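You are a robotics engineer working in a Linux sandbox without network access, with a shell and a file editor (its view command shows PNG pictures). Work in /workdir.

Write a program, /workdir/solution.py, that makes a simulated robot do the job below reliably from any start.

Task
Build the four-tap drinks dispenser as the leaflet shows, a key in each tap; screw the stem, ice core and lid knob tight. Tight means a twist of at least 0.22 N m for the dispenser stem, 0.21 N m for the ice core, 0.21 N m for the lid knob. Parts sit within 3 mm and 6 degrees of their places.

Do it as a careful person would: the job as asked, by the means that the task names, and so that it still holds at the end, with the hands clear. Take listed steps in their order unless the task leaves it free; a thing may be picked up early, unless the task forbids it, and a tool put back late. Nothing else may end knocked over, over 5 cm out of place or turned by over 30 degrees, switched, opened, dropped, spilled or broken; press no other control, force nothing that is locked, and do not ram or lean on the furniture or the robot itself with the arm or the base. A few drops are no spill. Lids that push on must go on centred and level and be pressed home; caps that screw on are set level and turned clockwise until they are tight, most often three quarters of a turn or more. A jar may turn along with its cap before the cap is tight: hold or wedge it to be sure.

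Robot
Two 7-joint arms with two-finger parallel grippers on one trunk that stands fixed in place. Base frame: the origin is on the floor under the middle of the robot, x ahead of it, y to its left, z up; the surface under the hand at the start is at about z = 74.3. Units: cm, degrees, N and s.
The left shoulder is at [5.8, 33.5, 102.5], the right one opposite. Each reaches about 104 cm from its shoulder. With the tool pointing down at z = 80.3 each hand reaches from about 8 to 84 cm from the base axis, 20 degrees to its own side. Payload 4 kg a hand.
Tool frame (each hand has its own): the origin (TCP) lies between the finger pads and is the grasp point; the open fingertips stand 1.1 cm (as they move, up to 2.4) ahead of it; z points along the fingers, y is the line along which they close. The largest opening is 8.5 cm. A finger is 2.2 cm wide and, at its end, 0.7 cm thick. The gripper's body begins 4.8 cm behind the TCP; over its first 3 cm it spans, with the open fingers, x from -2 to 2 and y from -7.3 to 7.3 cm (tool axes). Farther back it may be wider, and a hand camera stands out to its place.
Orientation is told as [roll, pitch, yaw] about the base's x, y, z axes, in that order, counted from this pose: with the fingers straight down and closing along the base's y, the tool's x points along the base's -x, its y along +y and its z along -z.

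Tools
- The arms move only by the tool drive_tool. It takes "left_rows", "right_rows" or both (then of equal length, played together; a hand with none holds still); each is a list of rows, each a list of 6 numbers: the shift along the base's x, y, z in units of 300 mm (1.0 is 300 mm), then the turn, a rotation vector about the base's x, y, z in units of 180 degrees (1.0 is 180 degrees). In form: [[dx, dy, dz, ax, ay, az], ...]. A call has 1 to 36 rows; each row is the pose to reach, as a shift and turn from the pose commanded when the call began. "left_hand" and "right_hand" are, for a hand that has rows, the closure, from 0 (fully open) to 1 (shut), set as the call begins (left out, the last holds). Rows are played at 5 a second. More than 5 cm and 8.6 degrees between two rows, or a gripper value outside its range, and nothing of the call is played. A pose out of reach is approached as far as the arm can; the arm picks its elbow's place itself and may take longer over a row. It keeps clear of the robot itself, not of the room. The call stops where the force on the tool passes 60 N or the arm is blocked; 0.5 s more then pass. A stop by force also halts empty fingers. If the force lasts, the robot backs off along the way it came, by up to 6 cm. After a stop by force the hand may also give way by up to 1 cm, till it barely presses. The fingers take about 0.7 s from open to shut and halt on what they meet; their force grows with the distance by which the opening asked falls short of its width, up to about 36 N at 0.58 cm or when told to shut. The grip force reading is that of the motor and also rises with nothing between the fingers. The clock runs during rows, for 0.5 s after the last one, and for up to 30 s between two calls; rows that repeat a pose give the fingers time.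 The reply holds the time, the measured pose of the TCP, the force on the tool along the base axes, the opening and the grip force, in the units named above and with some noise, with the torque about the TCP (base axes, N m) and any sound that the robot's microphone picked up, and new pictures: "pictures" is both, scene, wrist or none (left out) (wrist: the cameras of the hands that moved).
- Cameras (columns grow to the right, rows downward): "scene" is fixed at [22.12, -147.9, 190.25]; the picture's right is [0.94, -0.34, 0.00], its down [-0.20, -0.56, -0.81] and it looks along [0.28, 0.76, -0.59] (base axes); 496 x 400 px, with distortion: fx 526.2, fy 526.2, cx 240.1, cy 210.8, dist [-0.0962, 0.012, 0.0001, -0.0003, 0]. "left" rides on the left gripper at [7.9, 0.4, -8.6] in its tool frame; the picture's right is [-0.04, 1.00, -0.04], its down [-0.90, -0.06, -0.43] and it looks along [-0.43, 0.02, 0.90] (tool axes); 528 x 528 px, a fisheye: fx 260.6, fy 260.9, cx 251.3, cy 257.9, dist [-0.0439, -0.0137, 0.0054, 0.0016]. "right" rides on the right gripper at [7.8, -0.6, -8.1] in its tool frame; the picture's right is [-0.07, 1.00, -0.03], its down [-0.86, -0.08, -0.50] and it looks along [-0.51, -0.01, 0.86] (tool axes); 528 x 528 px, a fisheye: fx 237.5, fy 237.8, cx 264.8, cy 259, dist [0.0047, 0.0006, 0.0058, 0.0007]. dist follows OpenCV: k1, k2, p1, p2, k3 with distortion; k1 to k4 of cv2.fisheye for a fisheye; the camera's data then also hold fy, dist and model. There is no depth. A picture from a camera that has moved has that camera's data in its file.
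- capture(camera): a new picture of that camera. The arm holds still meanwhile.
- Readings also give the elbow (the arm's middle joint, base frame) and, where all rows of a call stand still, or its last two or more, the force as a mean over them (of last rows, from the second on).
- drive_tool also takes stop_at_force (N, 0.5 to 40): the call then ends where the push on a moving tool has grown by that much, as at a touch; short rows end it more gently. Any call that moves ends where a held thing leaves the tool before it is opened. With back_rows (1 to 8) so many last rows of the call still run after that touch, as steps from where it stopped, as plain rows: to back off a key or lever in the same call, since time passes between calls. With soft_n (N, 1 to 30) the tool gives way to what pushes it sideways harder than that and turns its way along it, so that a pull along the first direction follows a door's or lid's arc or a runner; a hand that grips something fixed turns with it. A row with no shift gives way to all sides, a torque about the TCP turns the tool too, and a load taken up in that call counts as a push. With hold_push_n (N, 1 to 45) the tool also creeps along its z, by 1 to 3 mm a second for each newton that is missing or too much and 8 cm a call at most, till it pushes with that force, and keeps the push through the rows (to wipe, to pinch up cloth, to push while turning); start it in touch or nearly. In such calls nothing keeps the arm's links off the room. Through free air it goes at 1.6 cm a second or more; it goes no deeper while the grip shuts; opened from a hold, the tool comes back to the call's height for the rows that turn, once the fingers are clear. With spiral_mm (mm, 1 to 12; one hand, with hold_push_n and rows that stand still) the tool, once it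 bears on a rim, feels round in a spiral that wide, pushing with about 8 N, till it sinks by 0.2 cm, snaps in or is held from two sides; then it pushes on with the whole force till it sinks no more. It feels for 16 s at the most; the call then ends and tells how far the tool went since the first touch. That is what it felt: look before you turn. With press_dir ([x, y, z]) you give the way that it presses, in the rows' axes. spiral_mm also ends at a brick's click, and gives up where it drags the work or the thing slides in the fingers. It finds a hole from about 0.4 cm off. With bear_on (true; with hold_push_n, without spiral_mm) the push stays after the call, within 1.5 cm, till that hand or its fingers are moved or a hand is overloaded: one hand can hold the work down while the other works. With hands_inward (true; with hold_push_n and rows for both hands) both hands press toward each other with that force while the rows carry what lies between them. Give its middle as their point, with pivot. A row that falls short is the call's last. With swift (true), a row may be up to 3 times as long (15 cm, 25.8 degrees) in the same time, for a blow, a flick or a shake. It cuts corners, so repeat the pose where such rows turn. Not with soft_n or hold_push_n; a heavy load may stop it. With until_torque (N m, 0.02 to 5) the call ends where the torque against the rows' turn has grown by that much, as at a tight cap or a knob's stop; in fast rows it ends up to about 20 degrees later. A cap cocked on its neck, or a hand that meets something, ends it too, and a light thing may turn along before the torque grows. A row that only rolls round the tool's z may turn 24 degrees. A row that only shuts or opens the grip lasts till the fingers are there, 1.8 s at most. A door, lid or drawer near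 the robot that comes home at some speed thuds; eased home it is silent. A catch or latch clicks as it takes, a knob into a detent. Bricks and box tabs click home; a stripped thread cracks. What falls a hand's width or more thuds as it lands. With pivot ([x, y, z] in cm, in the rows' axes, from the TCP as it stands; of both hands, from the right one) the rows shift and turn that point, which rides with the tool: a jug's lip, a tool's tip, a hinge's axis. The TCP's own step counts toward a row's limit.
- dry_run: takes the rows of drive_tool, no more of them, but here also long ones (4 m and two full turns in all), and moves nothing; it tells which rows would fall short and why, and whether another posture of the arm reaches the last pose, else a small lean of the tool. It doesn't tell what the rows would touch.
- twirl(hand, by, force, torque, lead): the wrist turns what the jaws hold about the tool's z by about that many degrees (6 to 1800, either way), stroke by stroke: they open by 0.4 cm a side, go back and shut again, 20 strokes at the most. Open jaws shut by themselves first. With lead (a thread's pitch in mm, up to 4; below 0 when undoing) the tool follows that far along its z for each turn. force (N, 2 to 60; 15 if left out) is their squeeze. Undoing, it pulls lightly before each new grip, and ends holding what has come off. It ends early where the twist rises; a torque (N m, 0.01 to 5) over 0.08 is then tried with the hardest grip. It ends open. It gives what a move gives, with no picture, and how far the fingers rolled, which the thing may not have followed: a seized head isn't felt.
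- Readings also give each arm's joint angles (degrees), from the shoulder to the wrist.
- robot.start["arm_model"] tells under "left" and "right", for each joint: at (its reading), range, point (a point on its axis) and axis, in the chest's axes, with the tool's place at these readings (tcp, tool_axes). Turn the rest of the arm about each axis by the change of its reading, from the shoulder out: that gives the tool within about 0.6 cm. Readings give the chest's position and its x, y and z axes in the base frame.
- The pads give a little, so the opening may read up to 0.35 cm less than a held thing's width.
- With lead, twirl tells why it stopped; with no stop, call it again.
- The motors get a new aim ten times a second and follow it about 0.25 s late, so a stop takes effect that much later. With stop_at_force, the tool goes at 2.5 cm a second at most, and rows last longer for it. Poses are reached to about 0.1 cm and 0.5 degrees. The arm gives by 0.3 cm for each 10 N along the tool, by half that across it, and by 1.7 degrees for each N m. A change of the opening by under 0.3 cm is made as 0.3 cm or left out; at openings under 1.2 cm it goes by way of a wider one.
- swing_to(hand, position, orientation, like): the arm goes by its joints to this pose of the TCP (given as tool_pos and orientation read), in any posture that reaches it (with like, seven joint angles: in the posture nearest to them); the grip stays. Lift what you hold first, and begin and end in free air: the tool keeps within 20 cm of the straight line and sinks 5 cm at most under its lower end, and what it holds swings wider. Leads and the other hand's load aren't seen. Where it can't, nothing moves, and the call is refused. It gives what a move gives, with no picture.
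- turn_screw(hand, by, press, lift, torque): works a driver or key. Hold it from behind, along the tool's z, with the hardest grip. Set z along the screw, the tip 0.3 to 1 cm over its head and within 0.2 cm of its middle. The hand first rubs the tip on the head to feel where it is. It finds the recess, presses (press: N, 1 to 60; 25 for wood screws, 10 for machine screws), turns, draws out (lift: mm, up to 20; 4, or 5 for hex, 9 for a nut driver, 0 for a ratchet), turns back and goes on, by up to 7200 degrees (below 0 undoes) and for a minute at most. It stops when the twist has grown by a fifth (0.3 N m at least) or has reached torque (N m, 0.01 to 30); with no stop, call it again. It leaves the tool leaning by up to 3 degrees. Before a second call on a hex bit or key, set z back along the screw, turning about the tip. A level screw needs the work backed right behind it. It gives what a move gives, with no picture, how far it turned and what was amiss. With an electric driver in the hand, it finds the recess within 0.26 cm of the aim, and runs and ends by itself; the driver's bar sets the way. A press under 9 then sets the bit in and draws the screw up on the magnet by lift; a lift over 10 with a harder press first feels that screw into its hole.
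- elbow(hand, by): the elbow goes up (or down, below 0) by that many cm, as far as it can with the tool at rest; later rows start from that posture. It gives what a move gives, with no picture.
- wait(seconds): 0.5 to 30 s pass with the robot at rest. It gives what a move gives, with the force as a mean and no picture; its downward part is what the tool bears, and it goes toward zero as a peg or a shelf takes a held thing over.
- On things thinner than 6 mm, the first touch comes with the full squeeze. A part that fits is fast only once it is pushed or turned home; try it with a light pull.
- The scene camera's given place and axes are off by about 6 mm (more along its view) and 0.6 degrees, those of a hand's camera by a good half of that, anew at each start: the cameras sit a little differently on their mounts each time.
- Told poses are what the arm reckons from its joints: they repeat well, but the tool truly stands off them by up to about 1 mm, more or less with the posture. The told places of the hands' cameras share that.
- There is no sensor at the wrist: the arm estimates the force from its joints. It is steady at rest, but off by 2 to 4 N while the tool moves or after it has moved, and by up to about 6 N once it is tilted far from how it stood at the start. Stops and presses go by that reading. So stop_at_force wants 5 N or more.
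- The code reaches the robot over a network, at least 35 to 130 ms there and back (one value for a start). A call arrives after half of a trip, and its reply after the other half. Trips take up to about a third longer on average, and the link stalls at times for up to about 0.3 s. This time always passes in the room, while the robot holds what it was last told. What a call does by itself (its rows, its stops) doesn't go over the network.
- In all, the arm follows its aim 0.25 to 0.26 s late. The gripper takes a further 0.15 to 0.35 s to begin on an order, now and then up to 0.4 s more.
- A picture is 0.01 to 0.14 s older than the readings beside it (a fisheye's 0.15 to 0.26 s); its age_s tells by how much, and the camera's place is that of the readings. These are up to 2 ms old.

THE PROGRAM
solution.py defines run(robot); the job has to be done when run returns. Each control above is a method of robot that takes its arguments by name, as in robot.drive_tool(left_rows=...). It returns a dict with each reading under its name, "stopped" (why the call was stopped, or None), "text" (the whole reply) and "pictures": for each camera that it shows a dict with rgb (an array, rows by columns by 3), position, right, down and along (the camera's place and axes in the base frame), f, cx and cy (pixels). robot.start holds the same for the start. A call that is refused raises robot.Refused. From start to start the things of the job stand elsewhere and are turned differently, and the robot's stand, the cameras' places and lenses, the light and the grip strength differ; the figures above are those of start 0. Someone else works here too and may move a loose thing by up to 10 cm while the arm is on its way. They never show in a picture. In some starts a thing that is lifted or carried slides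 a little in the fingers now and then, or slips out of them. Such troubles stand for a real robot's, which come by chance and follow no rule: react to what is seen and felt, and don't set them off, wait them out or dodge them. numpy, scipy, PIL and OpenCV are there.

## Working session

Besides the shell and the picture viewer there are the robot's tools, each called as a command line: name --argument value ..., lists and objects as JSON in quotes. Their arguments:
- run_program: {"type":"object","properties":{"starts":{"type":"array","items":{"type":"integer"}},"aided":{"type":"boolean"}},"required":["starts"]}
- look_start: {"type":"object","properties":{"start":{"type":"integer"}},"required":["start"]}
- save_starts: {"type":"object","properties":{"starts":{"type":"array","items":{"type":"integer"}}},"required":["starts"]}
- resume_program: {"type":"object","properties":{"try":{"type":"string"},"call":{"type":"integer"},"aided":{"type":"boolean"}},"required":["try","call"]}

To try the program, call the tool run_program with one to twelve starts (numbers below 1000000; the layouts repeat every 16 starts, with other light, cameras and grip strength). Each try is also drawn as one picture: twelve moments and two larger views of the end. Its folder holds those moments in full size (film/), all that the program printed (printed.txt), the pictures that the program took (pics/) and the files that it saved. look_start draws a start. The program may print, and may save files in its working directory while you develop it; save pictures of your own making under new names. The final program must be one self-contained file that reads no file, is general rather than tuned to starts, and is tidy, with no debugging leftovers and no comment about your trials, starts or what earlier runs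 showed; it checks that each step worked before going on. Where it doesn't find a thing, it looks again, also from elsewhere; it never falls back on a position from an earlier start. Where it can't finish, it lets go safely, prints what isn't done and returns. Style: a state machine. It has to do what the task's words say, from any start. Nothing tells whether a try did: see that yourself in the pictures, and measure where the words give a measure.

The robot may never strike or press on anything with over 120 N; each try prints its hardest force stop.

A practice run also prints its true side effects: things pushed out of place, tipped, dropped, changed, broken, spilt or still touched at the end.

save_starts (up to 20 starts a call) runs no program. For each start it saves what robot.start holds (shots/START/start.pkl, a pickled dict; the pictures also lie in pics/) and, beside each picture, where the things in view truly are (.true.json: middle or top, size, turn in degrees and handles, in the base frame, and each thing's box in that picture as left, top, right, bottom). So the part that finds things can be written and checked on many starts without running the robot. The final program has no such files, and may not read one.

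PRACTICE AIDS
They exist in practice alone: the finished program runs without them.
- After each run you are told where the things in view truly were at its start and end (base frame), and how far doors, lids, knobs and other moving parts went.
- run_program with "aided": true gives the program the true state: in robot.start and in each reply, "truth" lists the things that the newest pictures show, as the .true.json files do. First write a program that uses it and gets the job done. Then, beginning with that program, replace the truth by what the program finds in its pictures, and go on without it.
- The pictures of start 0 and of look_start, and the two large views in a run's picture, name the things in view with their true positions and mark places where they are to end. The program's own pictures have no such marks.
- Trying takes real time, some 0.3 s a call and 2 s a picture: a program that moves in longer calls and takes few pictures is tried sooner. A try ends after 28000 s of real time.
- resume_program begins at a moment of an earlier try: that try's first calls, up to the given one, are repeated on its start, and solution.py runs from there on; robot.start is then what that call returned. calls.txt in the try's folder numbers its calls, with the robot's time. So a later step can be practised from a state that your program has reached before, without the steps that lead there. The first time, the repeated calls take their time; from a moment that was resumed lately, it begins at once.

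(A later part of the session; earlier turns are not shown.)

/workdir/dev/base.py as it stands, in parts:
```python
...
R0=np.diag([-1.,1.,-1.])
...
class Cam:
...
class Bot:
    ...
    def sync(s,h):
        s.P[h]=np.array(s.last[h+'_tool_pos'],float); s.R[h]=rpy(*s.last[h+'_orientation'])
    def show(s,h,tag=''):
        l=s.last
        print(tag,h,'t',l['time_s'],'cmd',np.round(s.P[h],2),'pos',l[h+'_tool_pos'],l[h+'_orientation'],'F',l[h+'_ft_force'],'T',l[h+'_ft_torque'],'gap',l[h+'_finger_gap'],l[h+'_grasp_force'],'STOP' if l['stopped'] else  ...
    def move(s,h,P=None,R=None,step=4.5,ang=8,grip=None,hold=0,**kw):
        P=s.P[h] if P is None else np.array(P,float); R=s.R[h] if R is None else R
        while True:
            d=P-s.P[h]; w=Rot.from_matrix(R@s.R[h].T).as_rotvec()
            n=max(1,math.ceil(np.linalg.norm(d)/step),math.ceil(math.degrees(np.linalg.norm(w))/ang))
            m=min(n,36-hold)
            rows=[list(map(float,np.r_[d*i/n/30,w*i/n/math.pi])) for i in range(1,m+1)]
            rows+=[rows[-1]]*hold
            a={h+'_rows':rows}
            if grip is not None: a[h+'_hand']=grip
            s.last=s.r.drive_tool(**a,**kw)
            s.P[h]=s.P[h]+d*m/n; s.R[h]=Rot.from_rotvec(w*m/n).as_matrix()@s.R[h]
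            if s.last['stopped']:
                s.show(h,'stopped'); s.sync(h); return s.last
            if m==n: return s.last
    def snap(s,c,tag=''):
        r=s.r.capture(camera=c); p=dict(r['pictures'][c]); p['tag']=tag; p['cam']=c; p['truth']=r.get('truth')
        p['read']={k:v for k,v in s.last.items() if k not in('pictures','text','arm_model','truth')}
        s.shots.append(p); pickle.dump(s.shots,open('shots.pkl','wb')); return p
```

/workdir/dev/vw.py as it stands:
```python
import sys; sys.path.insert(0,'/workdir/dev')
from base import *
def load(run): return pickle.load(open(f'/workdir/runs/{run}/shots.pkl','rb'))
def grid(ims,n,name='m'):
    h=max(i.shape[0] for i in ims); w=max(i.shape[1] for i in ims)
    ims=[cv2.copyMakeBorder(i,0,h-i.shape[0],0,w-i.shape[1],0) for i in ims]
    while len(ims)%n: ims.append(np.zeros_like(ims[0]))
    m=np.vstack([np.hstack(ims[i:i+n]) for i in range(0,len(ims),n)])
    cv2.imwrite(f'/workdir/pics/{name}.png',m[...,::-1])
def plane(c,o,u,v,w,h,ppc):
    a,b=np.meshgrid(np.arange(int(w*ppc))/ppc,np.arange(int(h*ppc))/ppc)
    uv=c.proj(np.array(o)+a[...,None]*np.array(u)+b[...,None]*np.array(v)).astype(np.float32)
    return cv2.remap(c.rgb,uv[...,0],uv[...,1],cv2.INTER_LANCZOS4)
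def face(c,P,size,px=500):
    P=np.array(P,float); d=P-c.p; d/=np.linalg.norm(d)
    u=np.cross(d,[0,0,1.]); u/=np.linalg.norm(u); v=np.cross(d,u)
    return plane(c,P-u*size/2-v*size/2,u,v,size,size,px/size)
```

View /workdir/pics/m.png

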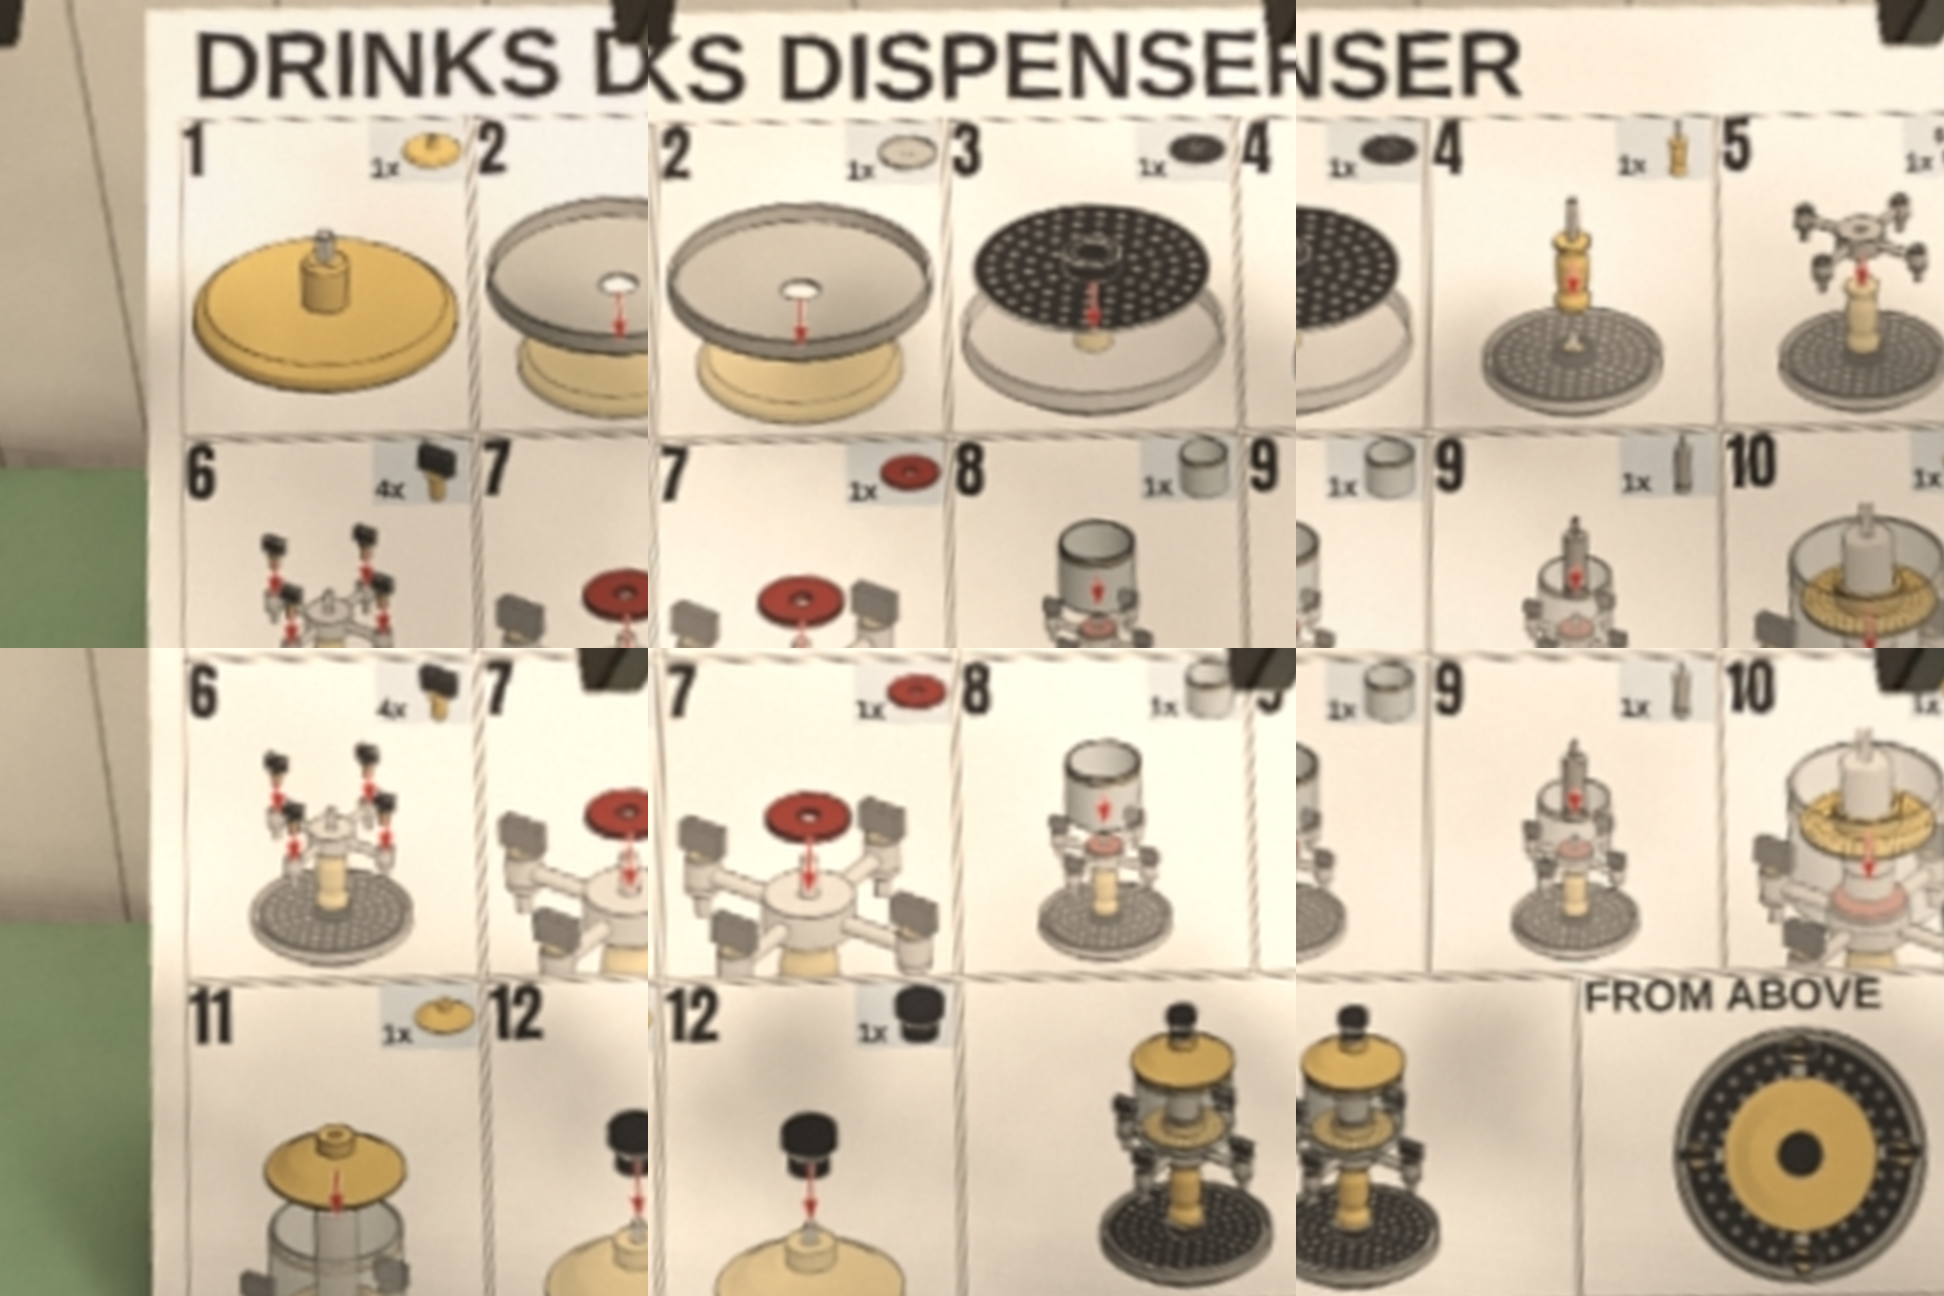

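```bash
cd /workdir && python3 -c "
import sys; sys.path.insert(0,'dev')
from vw import *
S=load('003_start0')
grid([p['rgb'] for p in S[6:]],4)
"
```

```text
(no output)
```

View /workdir/pics/m.png

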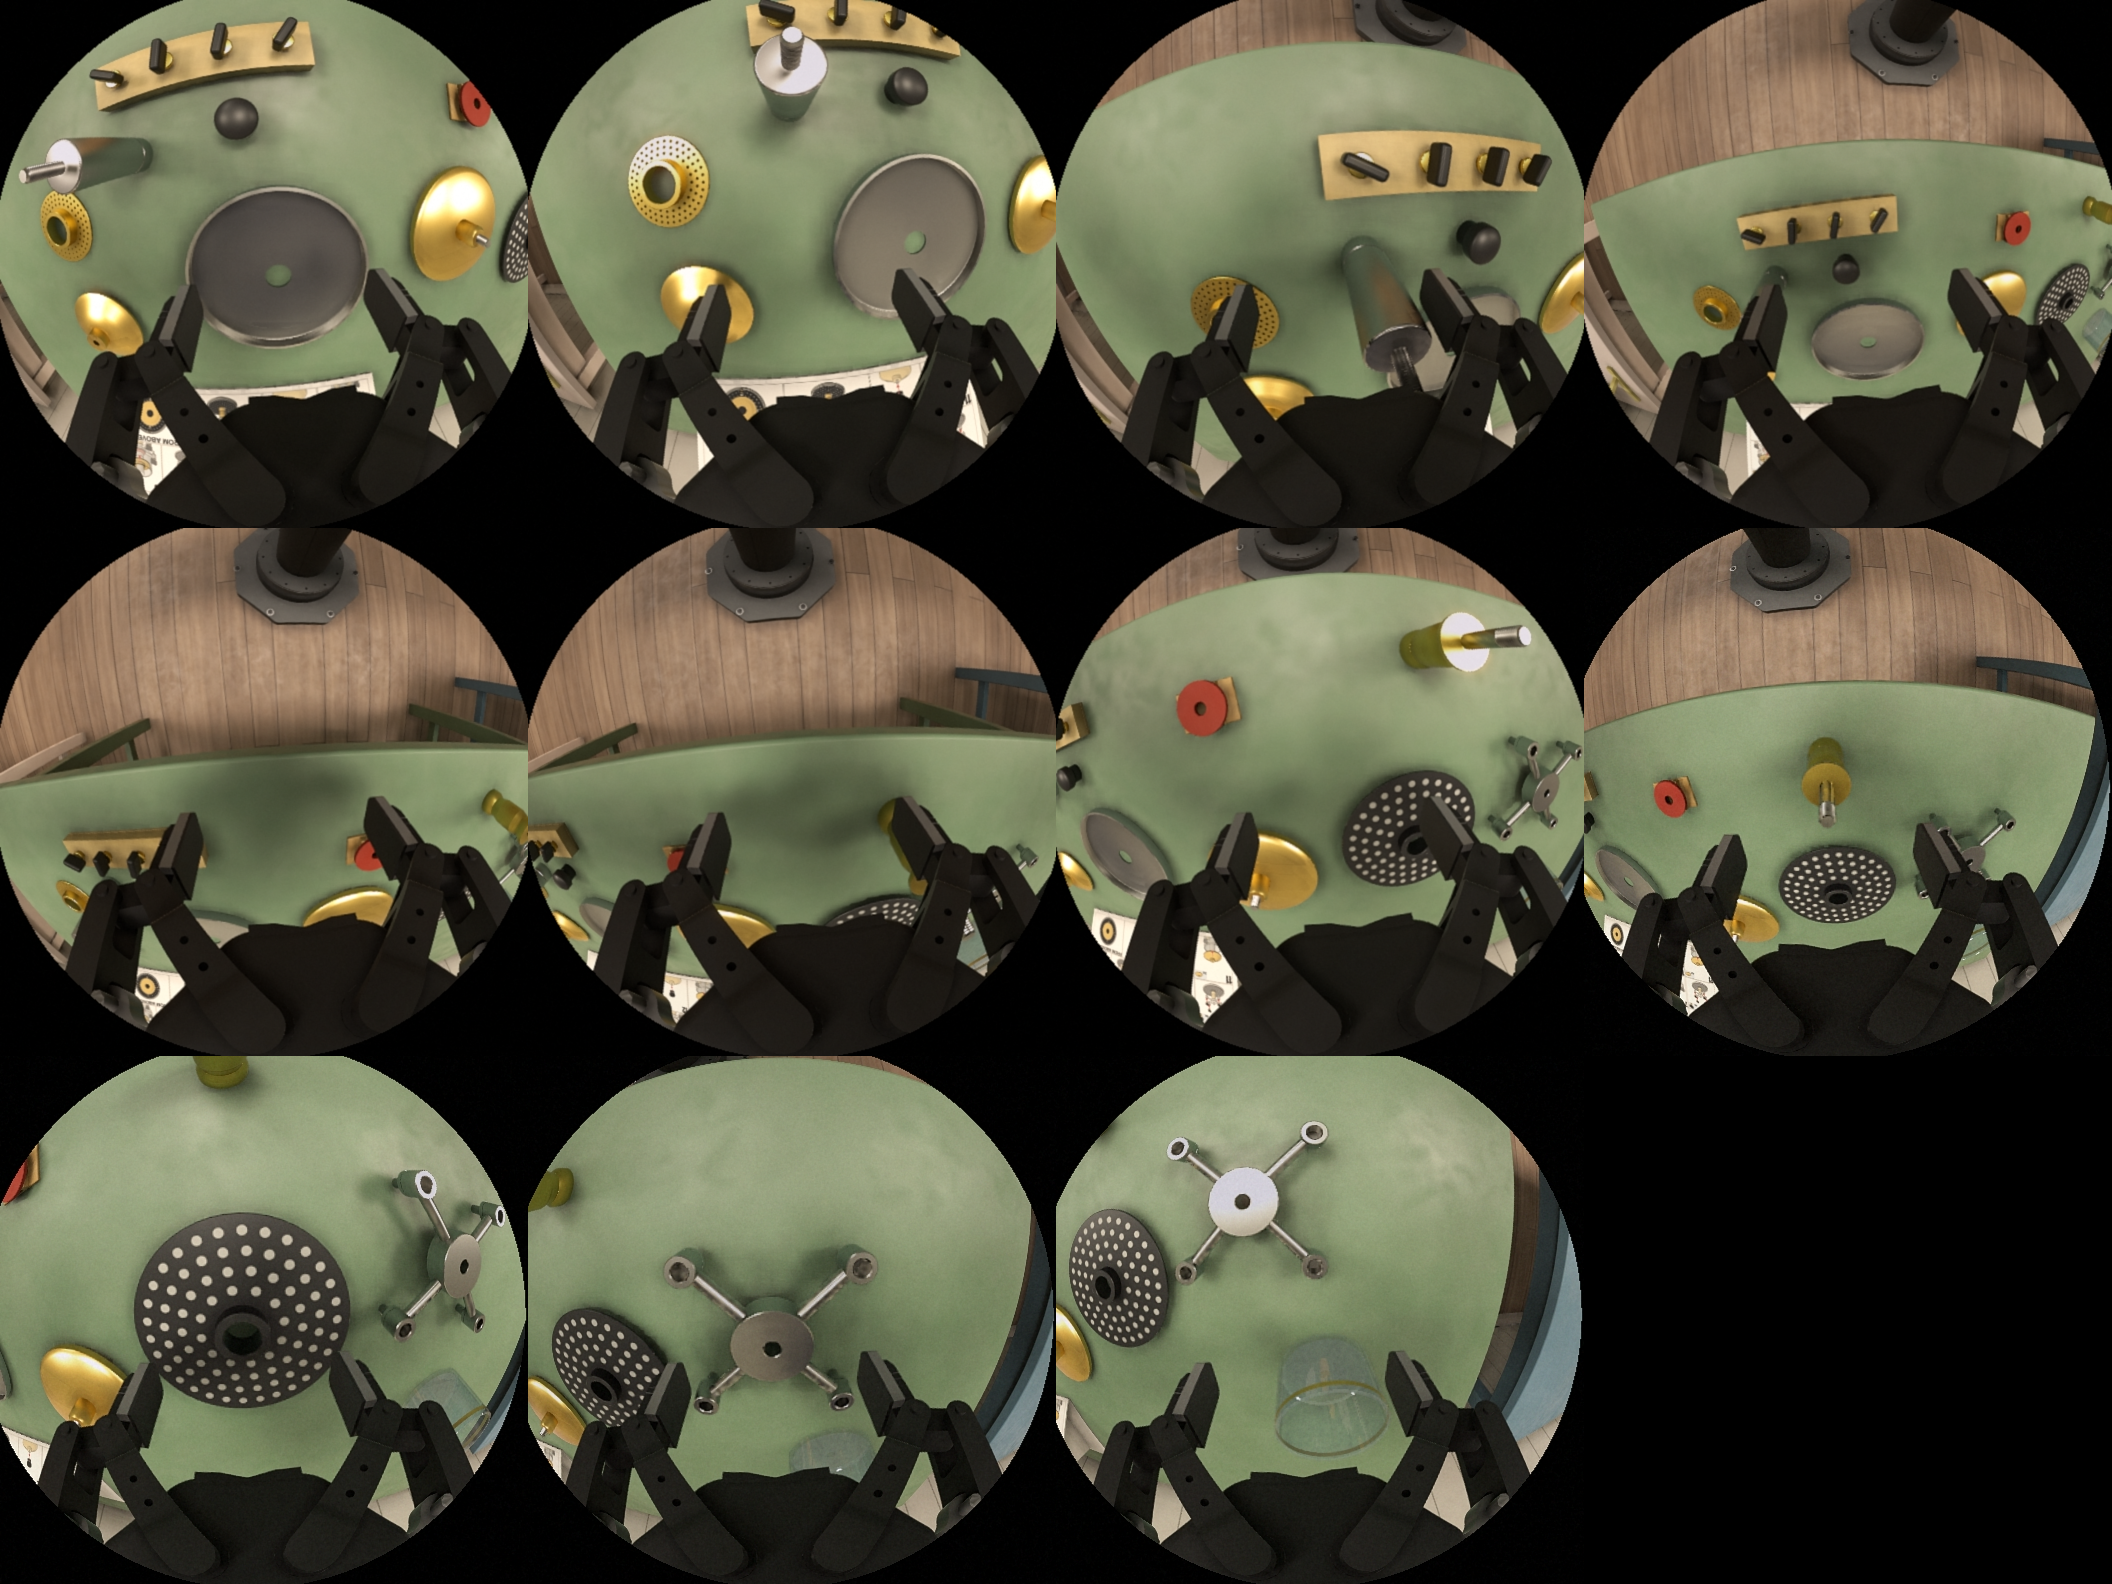

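```bash
cd /workdir && python3 - <<'E'
s=open('dev/base.py').read()
s=s.replace("""            if m==n: return s.last
""","""            if np.linalg.norm(s.P[h]-s.last[h+'_tool_pos'])>.3 and np.linalg.norm(s.last[h+'_ft_force'])<6:
                s.show(h,'SHORT'); s.sync(h); return s.last
            if m==n: return s.last
""")
s=s.replace("""l[h+'_grasp_force'],'STOP'""","""l[h+'_grasp_force'],l[h+'_joint angles'],'STOP'""")
s+='''
def ori(yaw,tilt=0,side=0):
    return Rot.from_euler('xyz',[side,tilt,yaw],degrees=True).as_matrix()@R0
def wrist(h,P,R):
    return np.linalg.norm(np.array(P)-R[:,2]*30.95-[6,33 if h=='left' else -33,102.5])
CAM=np.array([7.85,0,-8.3])
'''
open('dev/base.py','w').write(s)
E
cat dev/base.py > solution.py && cat >> solution.py <<'E'
def run(robot):
    b=Bot(robot)
    def cam(h,c,yaw,tilt,tag=None):
        R=ori(yaw,tilt); P=np.array(c)-R@CAM
        b.move(h,P,R,hold=1); b.show(h,'%s w%.0f'%(tag,wrist(h,P,R)))
        if tag: b.snap(h,tag)
    r=robot.dry_run(right_rows=[[.3,0,0,0,0,0],[1.5,0,0,0,0,0]]); print({k:v for k,v in r.items()})
    r=robot.dry_run(right_rows=[[.3,0,0,0,0,0],[.3,0,0,0,0,.5]]); print({k:v for k,v in r.items()})
    r=robot.dry_run(right_rows=[[.3,0,0,0,0,0],[.3,0,0,0,0,-.5]]); print({k:v for k,v in r.items()})
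    b.move('right',[52,-12,98]); b.move('left',[52,25,104],ori(90,0)); b.move('left',None,ori(180,0)); b.move('left',None,ori(270,0))
    cam('left',[52,16,108],270,-62,'hand_side')
    b.move('right',None,ori(-90),hold=1); b.snap('left','hand_front')
    b.move('right',grip=.55,hold=4); b.show('right'); b.snap('left','hand_half')
    b.move('right',grip=1,hold=4); b.show('right'); b.snap('left','hand_shut')
    for g in (.9,.8,.7,.6,.4,.2,0): b.move('right',grip=g,hold=4); print(g,b.last['right_finger_gap'])
    b.move('right',[45,-40,104],ori(0))
    h='left'
    b.move(h,[55,20,104],ori(270))
    for yaw,tilt,d in[(270,0,18),(225,10,16),(165,28,16),(165,15,24),(110,0,18),(50,0,16),(-10,-5,16)]:
        R=ori(yaw,tilt); cam(h,np.array([70,11.8,75])-R@np.array([-.43,.02,.9])*(d+6),yaw,tilt,'grid')
    b.move(h,[55,32,100],ori(0,-30))
    cam(h,[52,28,83],0,-40,'ring')
    cam(h,[52,28,92],0,-35)
    cam(h,[66,32,88],0,-35,'globe')
    b.move(h,[55,30,104],ori(0,0)); b.move(h,None,ori(90,0)); b.move(h,None,ori(180,0))
    cam(h,[85,32,99],180,40,'globe')
    cam(h,[68.2,26.7,92],180,35,'ring')
    b.move(h,[55,30,104],ori(180,0)); b.move(h,None,ori(90,0)); b.move(h,[45,20,100],ori(0,0))
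    cam(h,[38,10.4,84],0,-45,'stem')
    b.move(h,[45,30,104],ori(0,0))
    h='right'
    cam(h,[42,-32,100],0,-40)
    cam(h,[40,-32,81],0,-45,'keys')
    cam(h,[46,-42,85],0,-45,'core')
    cam(h,[46,-52,85],0,-45)
    cam(h,[54,-52,82],0,-40,'strainer')
    cam(h,[54,-52,90],0,-40)
    cam(h,[66,-52,84],0,-40,'lid')
    cam(h,[60,-52,100],0,-40)
    cam(h,[48,-26,100],0,-40)
    cam(h,[48,-26,83],0,-45,'knob')
    cam(h,[46,-7.2,82],0,-40,'seal')
    cam(h,[55,-7.8,83],0,-45,'foot')
    b.move(h,[55,-20,104],ori(0,0)); b.move(h,None,ori(-90,0)); b.move(h,None,ori(-180,0))
    for n,x,y,z in[('seal',58.3,-7.2,91),('keys',56,-27,93),('pan',75.3,-25.5,96),('strainer',69,-51,92),('lid',80.6,-50,93)]:
        b.move(h,[*b.P[h][:2],92]); cam(h,[x,y,103],-180,30); cam(h,[x,y,z],-180,30,n)
    b.move(h,[*b.P[h][:2],100])
E
```

```text
(no output)
```

run_program --starts '[0]' --aided true

```text
start 0: the program ran to its end; ended at 148 s after 100 calls; force stops 0; side effects: none; picture: runs/004_start0/film.png
truly, at the start (base frame, cm): dispenser foot middle [71.3, -7.8, 77.0], turned -114.0 degrees; drip pan middle [75.3, -27.5, 75.1], turned -90.0 degrees; drip grid middle [73.2, 10.8, 75.4], turned -111.0 degrees; tap ring middle [68.2, 26.7, 76.1], turned -47.0 degrees; tap key middle [55.8, -26.0, 76.5], turned -32.0 degrees; tap key middle [56.0, -30.2, 76.5], turned -13.0 degrees; tap key middle [56.1, -34.5, 76.5], turned -8.0 degrees; tap key middle [56.2, -38.8, 76.5], turned -117.0 degrees; rubber seal middle [58.3, -7.2, 75.7], turned 108.0 degrees; glass globe middle [85.3, 32.3, 78.3], turned -62.0 degrees; strainer ring middle [67.7, -49.6, 75.1], turned -69.0 degrees; dispenser lid middle [80.6, -48.7, 76.2], turned -85.0 degrees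; dispenser stem middle [55.2, 10.4, 80.1], turned -95.0 degrees; ice core middle [62.8, -38.5, 80.3], turned -95.0 degrees; lid knob middle [61.7, -29.6, 75.8], turned -93.0 degrees; key block middle [56.0, -32.4, 75.2], turned -88.0 degrees
truly, at the end (base frame, cm): dispenser foot middle [71.3, -7.8, 77.0], turned -114.0 degrees; drip pan middle [75.3, -27.5, 75.1], turned -90.0 degrees; drip grid middle [73.2, 10.8, 75.4], turned -111.0 degrees; tap ring middle [68.2, 26.7, 76.1], turned -47.0 degrees; tap key middle [55.8, -26.0, 76.5], turned -32.0 degrees; tap key middle [56.0, -30.2, 76.5], turned -13.0 degrees; tap key middle [56.1, -34.5, 76.5], turned -8.0 degrees; tap key middle [56.2, -38.8, 76.5], turned -117.0 degrees; rubber seal middle [58.3, -7.2, 75.7], turned 108.0 degrees; glass globe middle [85.3, 32.3, 78.3], turned -62.0 degrees; strainer ring middle [61.9, -49.6, 75.1], turned -68.0 degrees; dispenser lid middle [80.6, -48.7, 76.2], turned -85.0 degrees; dispenser stem middle [55.2, 10.4, 80.1], turned -95.0 degrees; ice core middle [62.8, -38.5, 80.3], turned -95.0 degrees; lid knob middle [61.7, -29.6, 75.8], turned -93.0 degrees; leaflet middle [102.1, -34.4, 86.8], turned -89.0 degrees
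-26.01, 82.66] [0.2, -45.0, -0.3] F [-0.7, 1.1, -1.2] T [0.16, -0.01, -0.23] gap 8.49 0.0 [5.8, 39.2, -8.9, 130.2, 157.6, 36.2, 13.1]  
seal w41 right t 111.7 cmd [57.35 -7.2  80.69] pos [57.28, -7.23, 80.75] [0.0, -40.2, 0.0] F [-0.7, 0.0, -0.1] T [0.14, 0.09, -0.13] gap 8.49 0.0 [44.1, 42.7, 6.7, 114.9, 114.4, 22.3, 29.4]  
foot w46 right t 114.0 cmd [66.42 -7.8  82.68] pos [66.35, -7.79, 82.7] [0.0, -44.9, -0.2] F [-0.1, 1.1, 0.3] T [0.09, 0.07, -0.18] gap 8.49 0.1 [39.8, 46.0, 10.0, 104.0, 114.1, 18.6, 35.3]  
None w46 right t 127.5 cmd [55.65 -7.2  91.89] pos [55.64, -7.18, 91.81] [0.1, 30.3, 179.9] F [1.3, 0.7, -2.1] T [0.07, -0.08, -0.19] gap 8.49 0.0 [83.6, 70.2, 102.2, 106.2, 98.9, -68.3, -152.3]  
seal w43 right t 128.9 cmd [55.65 -7.2  79.89] pos [55.61, -7.21, 79.91] [0.1, 30.3, 179.9] F [1.4, 0.6, -1.2] T [0.14, 0.28, -0.27] gap 8.49 0.0 [82.5, 80.9, 91.3, 111.8, 82.8, -61.7, -146.5]  
None w36 right t 131.9 cmd [ 53.35 -27.    91.89] pos [53.26, -27.06, 91.9] [0.0, 30.3, 179.9] F [1.5, 0.7, 0.0] T [0.0, 0.31, -0.21] gap 8.49 0.1 [66.2, 59.0, 102.8, 125.0, 94.4, -68.2, -112.7]  
keys w33 right t 133.3 cmd [ 53.35 -27.    81.89] pos [53.34, -27.01, 81.87] [0.1, 30.1, 179.9] F [-0.1, 2.4, -0.2] T [-0.14, 0.04, -0.22] gap 8.49 0.0 [61.2, 69.7, 89.7, 130.8, 75.4, -67.3, -102.8]  
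None w54 right t 136.5 cmd [ 72.65 -25.5   91.89] pos [72.61, -25.49, 91.79] [0.1, 30.0, 179.9] F [-1.6, -0.3, 0.0] T [0.38, -0.06, -0.04] gap 8.49 0.0 [47.5, 67.0, 90.7, 87.8, 92.7, -69.2, -135.8]  
pan w53 right t 137.7 cmd [ 72.65 -25.5   84.89] pos [72.63, -25.49, 84.92] [0.1, 30.1, 179.9] F [0.6, 0.0, -0.6] T [0.16, 0.18, -0.07] gap 8.49 0.1 [47.3, 72.5, 86.2, 91.7, 85.3, -64.7, -131.2]  
None w51 right t 140.7 cmd [ 66.35 -51.    91.89] pos [66.28, -50.99, 91.86] [0.0, 30.1, 179.9] F [-0.7, 1.2, -0.5] T [0.22, -0.07, -0.43] gap 8.49 0.1 [20.2, 61.2, 86.7, 95.3, 89.0, -76.7, -102.4]  
strainer w49 right t 142.1 cmd [ 66.35 -51.    80.89] pos [66.34, -51.02, 80.89] [0.1, 30.1, 179.9] F [0.5, 0.9, 0.9] T [0.07, 0.19, 0.03] gap 8.49 0.1 [18.5, 70.7, 78.7, 100.2, 76.6, -71.7, -93.6]  
None w61 right t 144.7 cmd [ 77.95 -50.    91.89] pos [77.94, -49.98, 91.85] [0.0, 30.0, 180.0] F [0.3, 0.2, -0.1] T [0.16, 0.14, 0.05] gap 8.49 0.1 [14.3, 67.2, 83.3, 69.9, 88.7, -74.9, -122.4]  
lid w59 right t 146.1 cmd [ 77.95 -50.    81.89] pos [77.91, -49.97, 81.85] [0.0, 30.1, 179.9] F [0.6, 2.2, 0.1] T [-0.1, 0.23, -0.18] gap 8.49 0.1 [14.7, 74.7, 78.5, 75.2, 80.7, -68.4, -115.4]
```

```bash
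cd /workdir && head -c 2200 runs/004_start0/printed.txt; echo; grep -E "SHORT|^0" runs/004_start0/printed.txt | cut -c1-260; python3 -c "
import sys; sys.path.insert(0,'dev')
from vw import *
S=load('004_start0')
print([(i,p['tag']) for i,p in enumerate(S)])
def ruled(im,ppc,x0,z0,step):
    im=im.copy()
    for k in range(-40,41,step):
        x=int((k-x0)*ppc); y=int((z0-k)*ppc)
        cv2.line(im,(x,0),(x,8),(255,0,0),1); cv2.putText(im,str(k),(x-5,20),0,.35,(255,0,0))
        cv2.line(im,(0,y),(8,y),(255,0,0),1); cv2.putText(im,str(k),(10,y+4),0,.35,(255,0,0))
        for j in range(-40,41,step): cv2.circle(im,(x,int((z0-j)*ppc)),1,(255,0,0),-1)
    return im
grid([ruled((255*(plane(Cam(p),[52+15,-12,98+28],[-1,0,0],[0,0,-1],30,32,16)/255.)**.6).astype(np.uint8),16,-15,28,2) for p in S[:4]],4)
"
```

```text
{'stopped': None, 'text': 'right hand would fall short: row 2 (row 2: joint 4 at its end (1 is at the shoulder); short by 21.3 cm and 0.0 degrees; no clear posture reaches the last pose from here)', 'right hand would fall short': 'row 2 (row 2: joint 4 at its end (1 is at the shoulder); short by 21.3 cm and 0.0 degrees; no clear posture reaches the last pose from here)', 'truth': [{'name': 'dispenser foot', 'centre': [71.3, -7.8, 77.0], 'size': [13.0, 13.0, 5.4], 'yaw': -114.0, 'tilt': 0, 'foot_top_z': [74.3, 79.7]}, {'name': 'drip pan', 'centre': [75.3, -27.5, 75.1], 'size': [16.8, 16.8, 1.5], 'yaw': -90.0, 'tilt': 0, 'foot_top_z': [74.3, 75.8]}, {'name': 'drip grid', 'centre': [73.2, 10.8, 75.4], 'size': [15.2, 15.2, 2.3], 'yaw': -111.0, 'tilt': 0, 'foot_top_z': [74.3, 76.6]}, {'name': 'tap ring', 'centre': [68.2, 26.7, 76.1], 'size': [15.6, 15.6, 3.6], 'yaw': -47.0, 'tilt': 0, 'foot_top_z': [74.3, 77.9]}, {'name': 'tap key', 'centre': [55.8, -26.0, 76.5], 'size':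 [2.5, 1.5, 3.6], 'yaw': -32.0, 'tilt': 0, 'foot_top_z': [74.7, 78.3]}, {'name': 'tap key', 'centre': [56.0, -30.2, 76.5], 'size': [2.5, 1.5, 3.6], 'yaw': -13.0, 'tilt': 0, 'foot_top_z': [74.7, 78.3]}, {'name': 'tap key', 'centre': [56.1, -34.5, 76.5], 'size': [2.5, 1.5, 3.6], 'yaw': -8.0, 'tilt': 0, 'foot_top_z': [74.7, 78.3]}, {'name': 'tap key', 'centre': [56.2, -38.8, 76.5], 'size': [2.5, 1.5, 3.6], 'yaw': -117.0, 'tilt': 0, 'foot_top_z': [74.7, 78.3]}, {'name': 'rubber seal', 'centre': [58.3, -7.2, 75.7], 'size': [4.6, 4.6, 0.5], 'yaw': 108.0, 'tilt': 0, 'foot_top_z': [75.4, 75.9]}, {'name': 'glass globe', 'centre': [85.3, 32.3, 78.3], 'size': [9.6, 9.6, 8.1], 'yaw': -62.0, 'tilt': 0, 'foot_top_z': [74.3, 82.4]}, {'name': 'strainer ring', 'centre': [67.7, -49.6, 75.1], 'size': [8.2, 8.2, 1.5], 'yaw': -69.0, 'tilt': 0, 'foot_top_z': [74.3, 75.8]}, {'name': 'dispenser lid', 'centre': [80.6, -48.7, 76.2], 'size': [10.1, 10.1, 3.7], 'yaw': -85.0, 'tilt': 0, 'foot_top_z': [74.3, 78.0]}, {'name': 'dispenser stem', 'centre': [55.2, 10.4, 80.1], 'size': [3.4, 3.4, 11.5], 'yaw': -95.0, 'tilt': 0, 'foot_top_z': [74.3, 85.8]}, {'name': 'ice core', 'centre': [62.8, -38.5, 80.3], 'size': [3.0, 3.0, 11.9], 'ya
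0.9 0.81
0.8 1.68
0.7 2.61
0.6 3.39
0.4 5.07
0.2 6.81
0 8.49
[(0, 'hand_side'), (1, 'hand_front'), (2, 'hand_half'), (3, 'hand_shut'), (4, 'grid'), (5, 'grid'), (6, 'grid'), (7, 'grid'), (8, 'grid'), (9, 'grid'), (10, 'grid'), (11, 'ring'), (12, 'globe'), (13, 'globe'), (14, 'ring'), (15, 'stem'), (16, 'keys'), (17, 'core'), (18, 'strainer'), (19, 'lid'), (20, 'knob'), (21, 'seal'), (22, 'foot'), (23, 'seal'), (24, 'keys'), (25, 'pan'), (26, 'strainer'), (27, 'lid')]
```

View /workdir/pics/m.png

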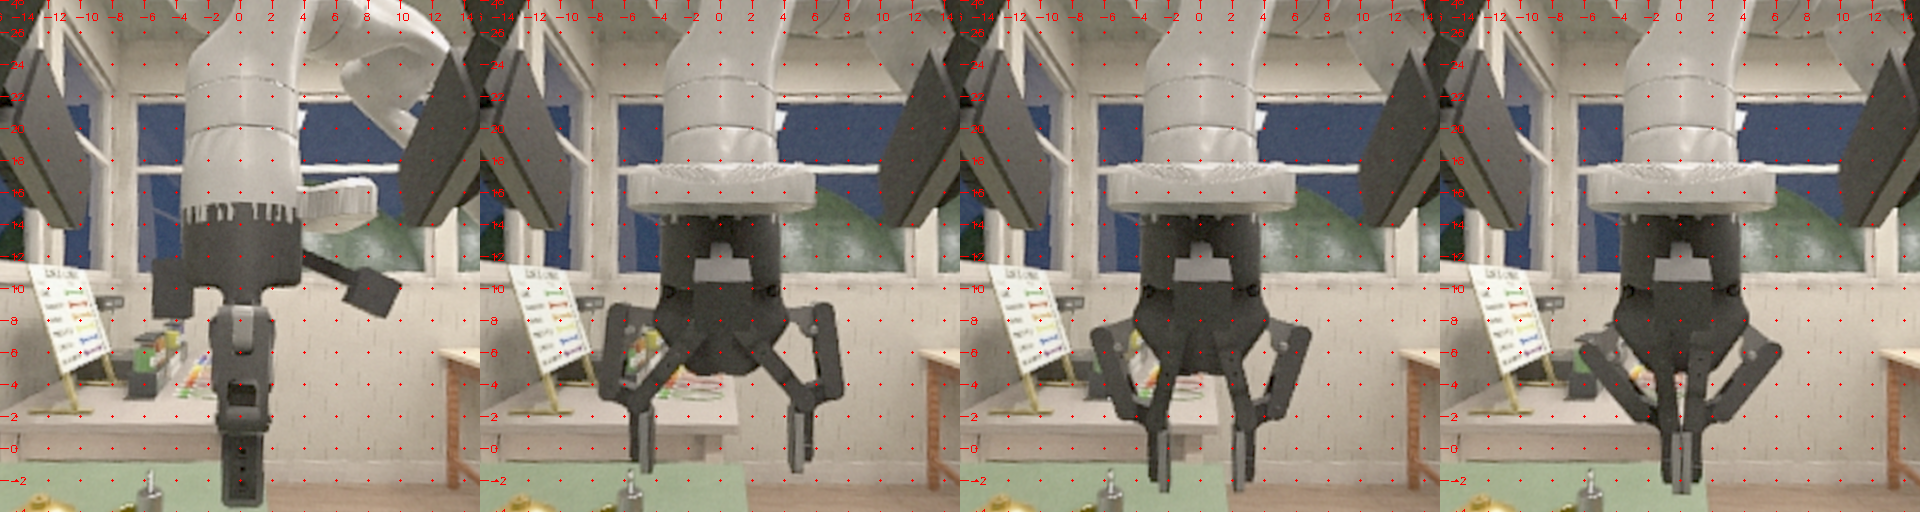

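```bash
cd /workdir && cat >> dev/vw.py <<'E'
def ruled(im,ppc,x0,z0,step=1):
    im=im.copy()
    for k in range(-40,41,step):
        x=int((k-x0)*ppc); y=int((z0-k)*ppc)
        cv2.line(im,(x,0),(x,8),(255,0,0),1); cv2.putText(im,str(k),(x-5,20),0,.35,(255,0,0))
        cv2.line(im,(0,y),(8,y),(255,0,0),1); cv2.putText(im,str(k),(10,y+4),0,.35,(255,0,0))
        for j in range(-40,41,step): cv2.circle(im,(x,int((z0-j)*ppc)),1,(255,0,0),-1)
    return im
def side(p,x,y,z,w,h,ppc=50,below=1.5):
    c=Cam(p); d=np.array([x,y,0])-c.p*[1,1,0]; d/=np.linalg.norm(d); u=np.cross(d,[0,0,1.])
    return ruled(plane(c,np.array([x,y,z+h-below])-u*w/2,u,[0,0,-1],w,h,ppc),ppc,-w/2,h-below)
def top(p,x,y,z,w,ppc=50):
    return ruled(plane(Cam(p),[x-w/2,y+w/2,z],[1,0,0],[0,-1,0],w,w,ppc),ppc,-w/2,w/2)
def rows(rr,name='m'):
    out=[]
    for r in rr:
        h=max(i.shape[0] for i in r); out.append(np.hstack([cv2.copyMakeBorder(i,0,h-i.shape[0],0,0,0) for i in r]))
    w=max(i.shape[1] for i in out)
    cv2.imwrite(f'/workdir/pics/{name}.png',np.vstack([cv2.copyMakeBorder(i,0,0,0,w-i.shape[1],0) for i in out])[...,::-1])
E
grep -oE "'text': '[^']*'" runs/004_start0/printed.txt | cut -c1-300; python3 -c "
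import sys; sys.path.insert(0,'dev')
from vw import *
S=load('004_start0'); z=74.3
print([(i,[t['centre'] for t in p['truth'] if t['name']=='strainer ring']) for i,p in enumerate(S) if i>15])
rows([[side(S[15],55.2,10.4,z,6,14),side(S[17],62.8,-38.5,z,6,14),side(S[12],85.3,32.3,z,12,14,below=3),side(S[22],71.3,-7.8,z,15,14,below=6)],
[side(S[11],68.2,26.7,z,16,9,below=4),side(S[16],56,-30.2,z,6,7),side(S[20],61.7,-29.6,z,5,6),side(S[19],80.6,-48.7,z,12,9,below=4)]])
"
```

```text
'text': 'right hand would fall short: row 2 (row 2: joint 4 at its end (1 is at the shoulder); short by 21.3 cm and 0.0 degrees; no clear posture reaches the last pose from here)'
'text': 'right hand would fall short: row 2 (row 2: joint 6, 7 at its end (1 is at the shoulder); short by 0.1 cm and 38.0 degrees; another posture of the arm reaches the last pose)'
'text': 'every row is in reach'
[(16, [[67.7, -49.6, 75.1]]), (17, [[67.7, -49.6, 75.1]]), (18, [[67.7, -49.6, 75.1]]), (19, [[67.7, -49.6, 75.1]]), (20, [[67.7, -49.6, 75.1]]), (21, [[67.7, -49.6, 75.1]]), (22, [[67.7, -49.6, 75.1]]), (23, [[67.7, -49.6, 75.1]]), (24, [[67.7, -49.6, 75.1]]), (25, [[67.7, -49.6, 75.1]]), (26, [[61.9, -49.6, 75.1]]), (27, [[61.9, -49.6, 75.1]])]
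```

View /workdir/pics/m.png

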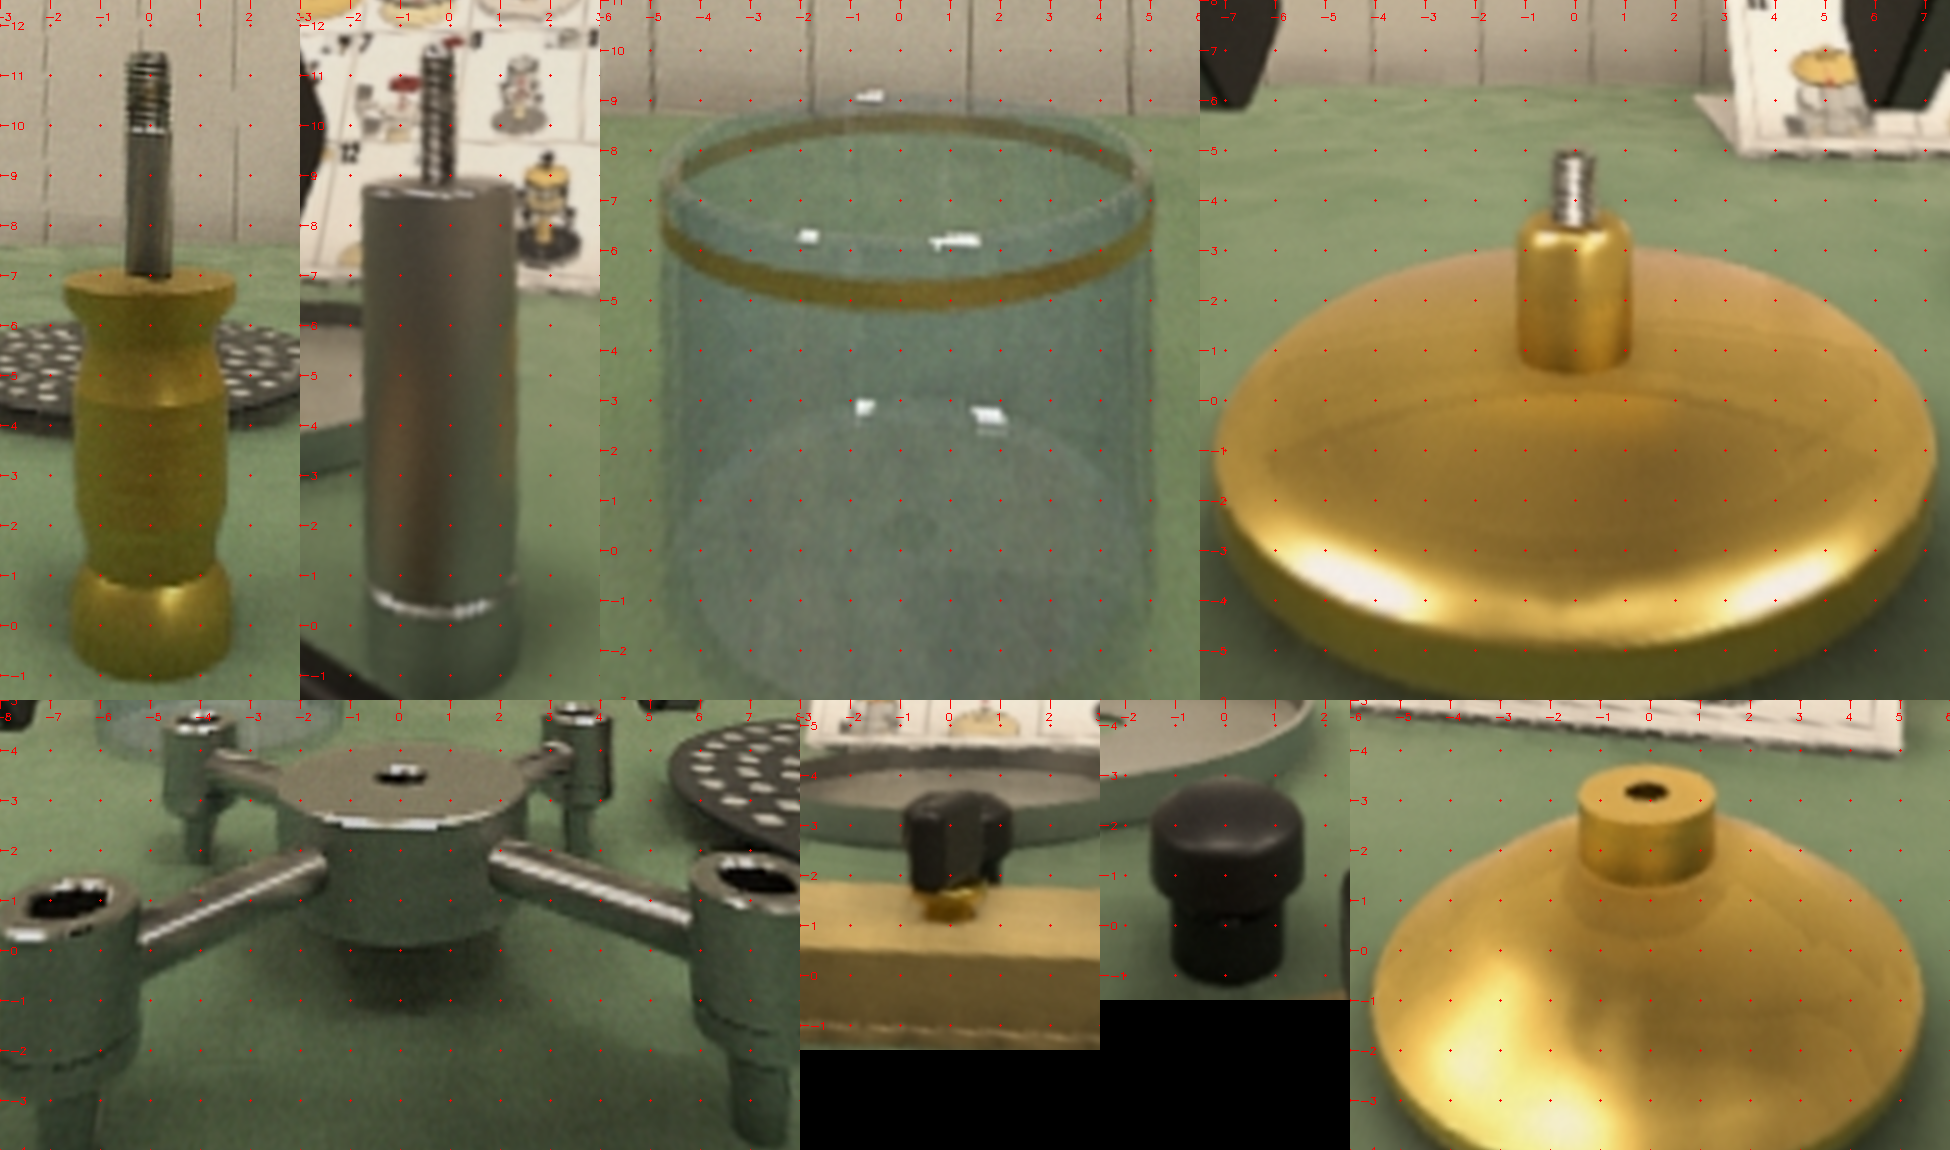

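```bash
cd /workdir && python3 -c "
import sys; sys.path.insert(0,'dev')
from vw import *
S=load('004_start0'); z=74.3
rows([[top(S[6],73.2,10.8,z+1,17,36),top(S[14],68.2,26.7,z+3.6,15,40),top(S[25],75.3,-27.5,z+1.5,19,32)],
[top(S[13],85.3,32.3,z+8.1,12,36),top(S[24],56,-28,z+4,10,42),top(S[26],61.9,-49.6,z+1.5,9,45),top(S[23],58.3,-7.2,z+1.6,7,40),side(S[18],67.7,-49.6,z,9,7,40,below=3)]])
"
```

```text
(no output)
```

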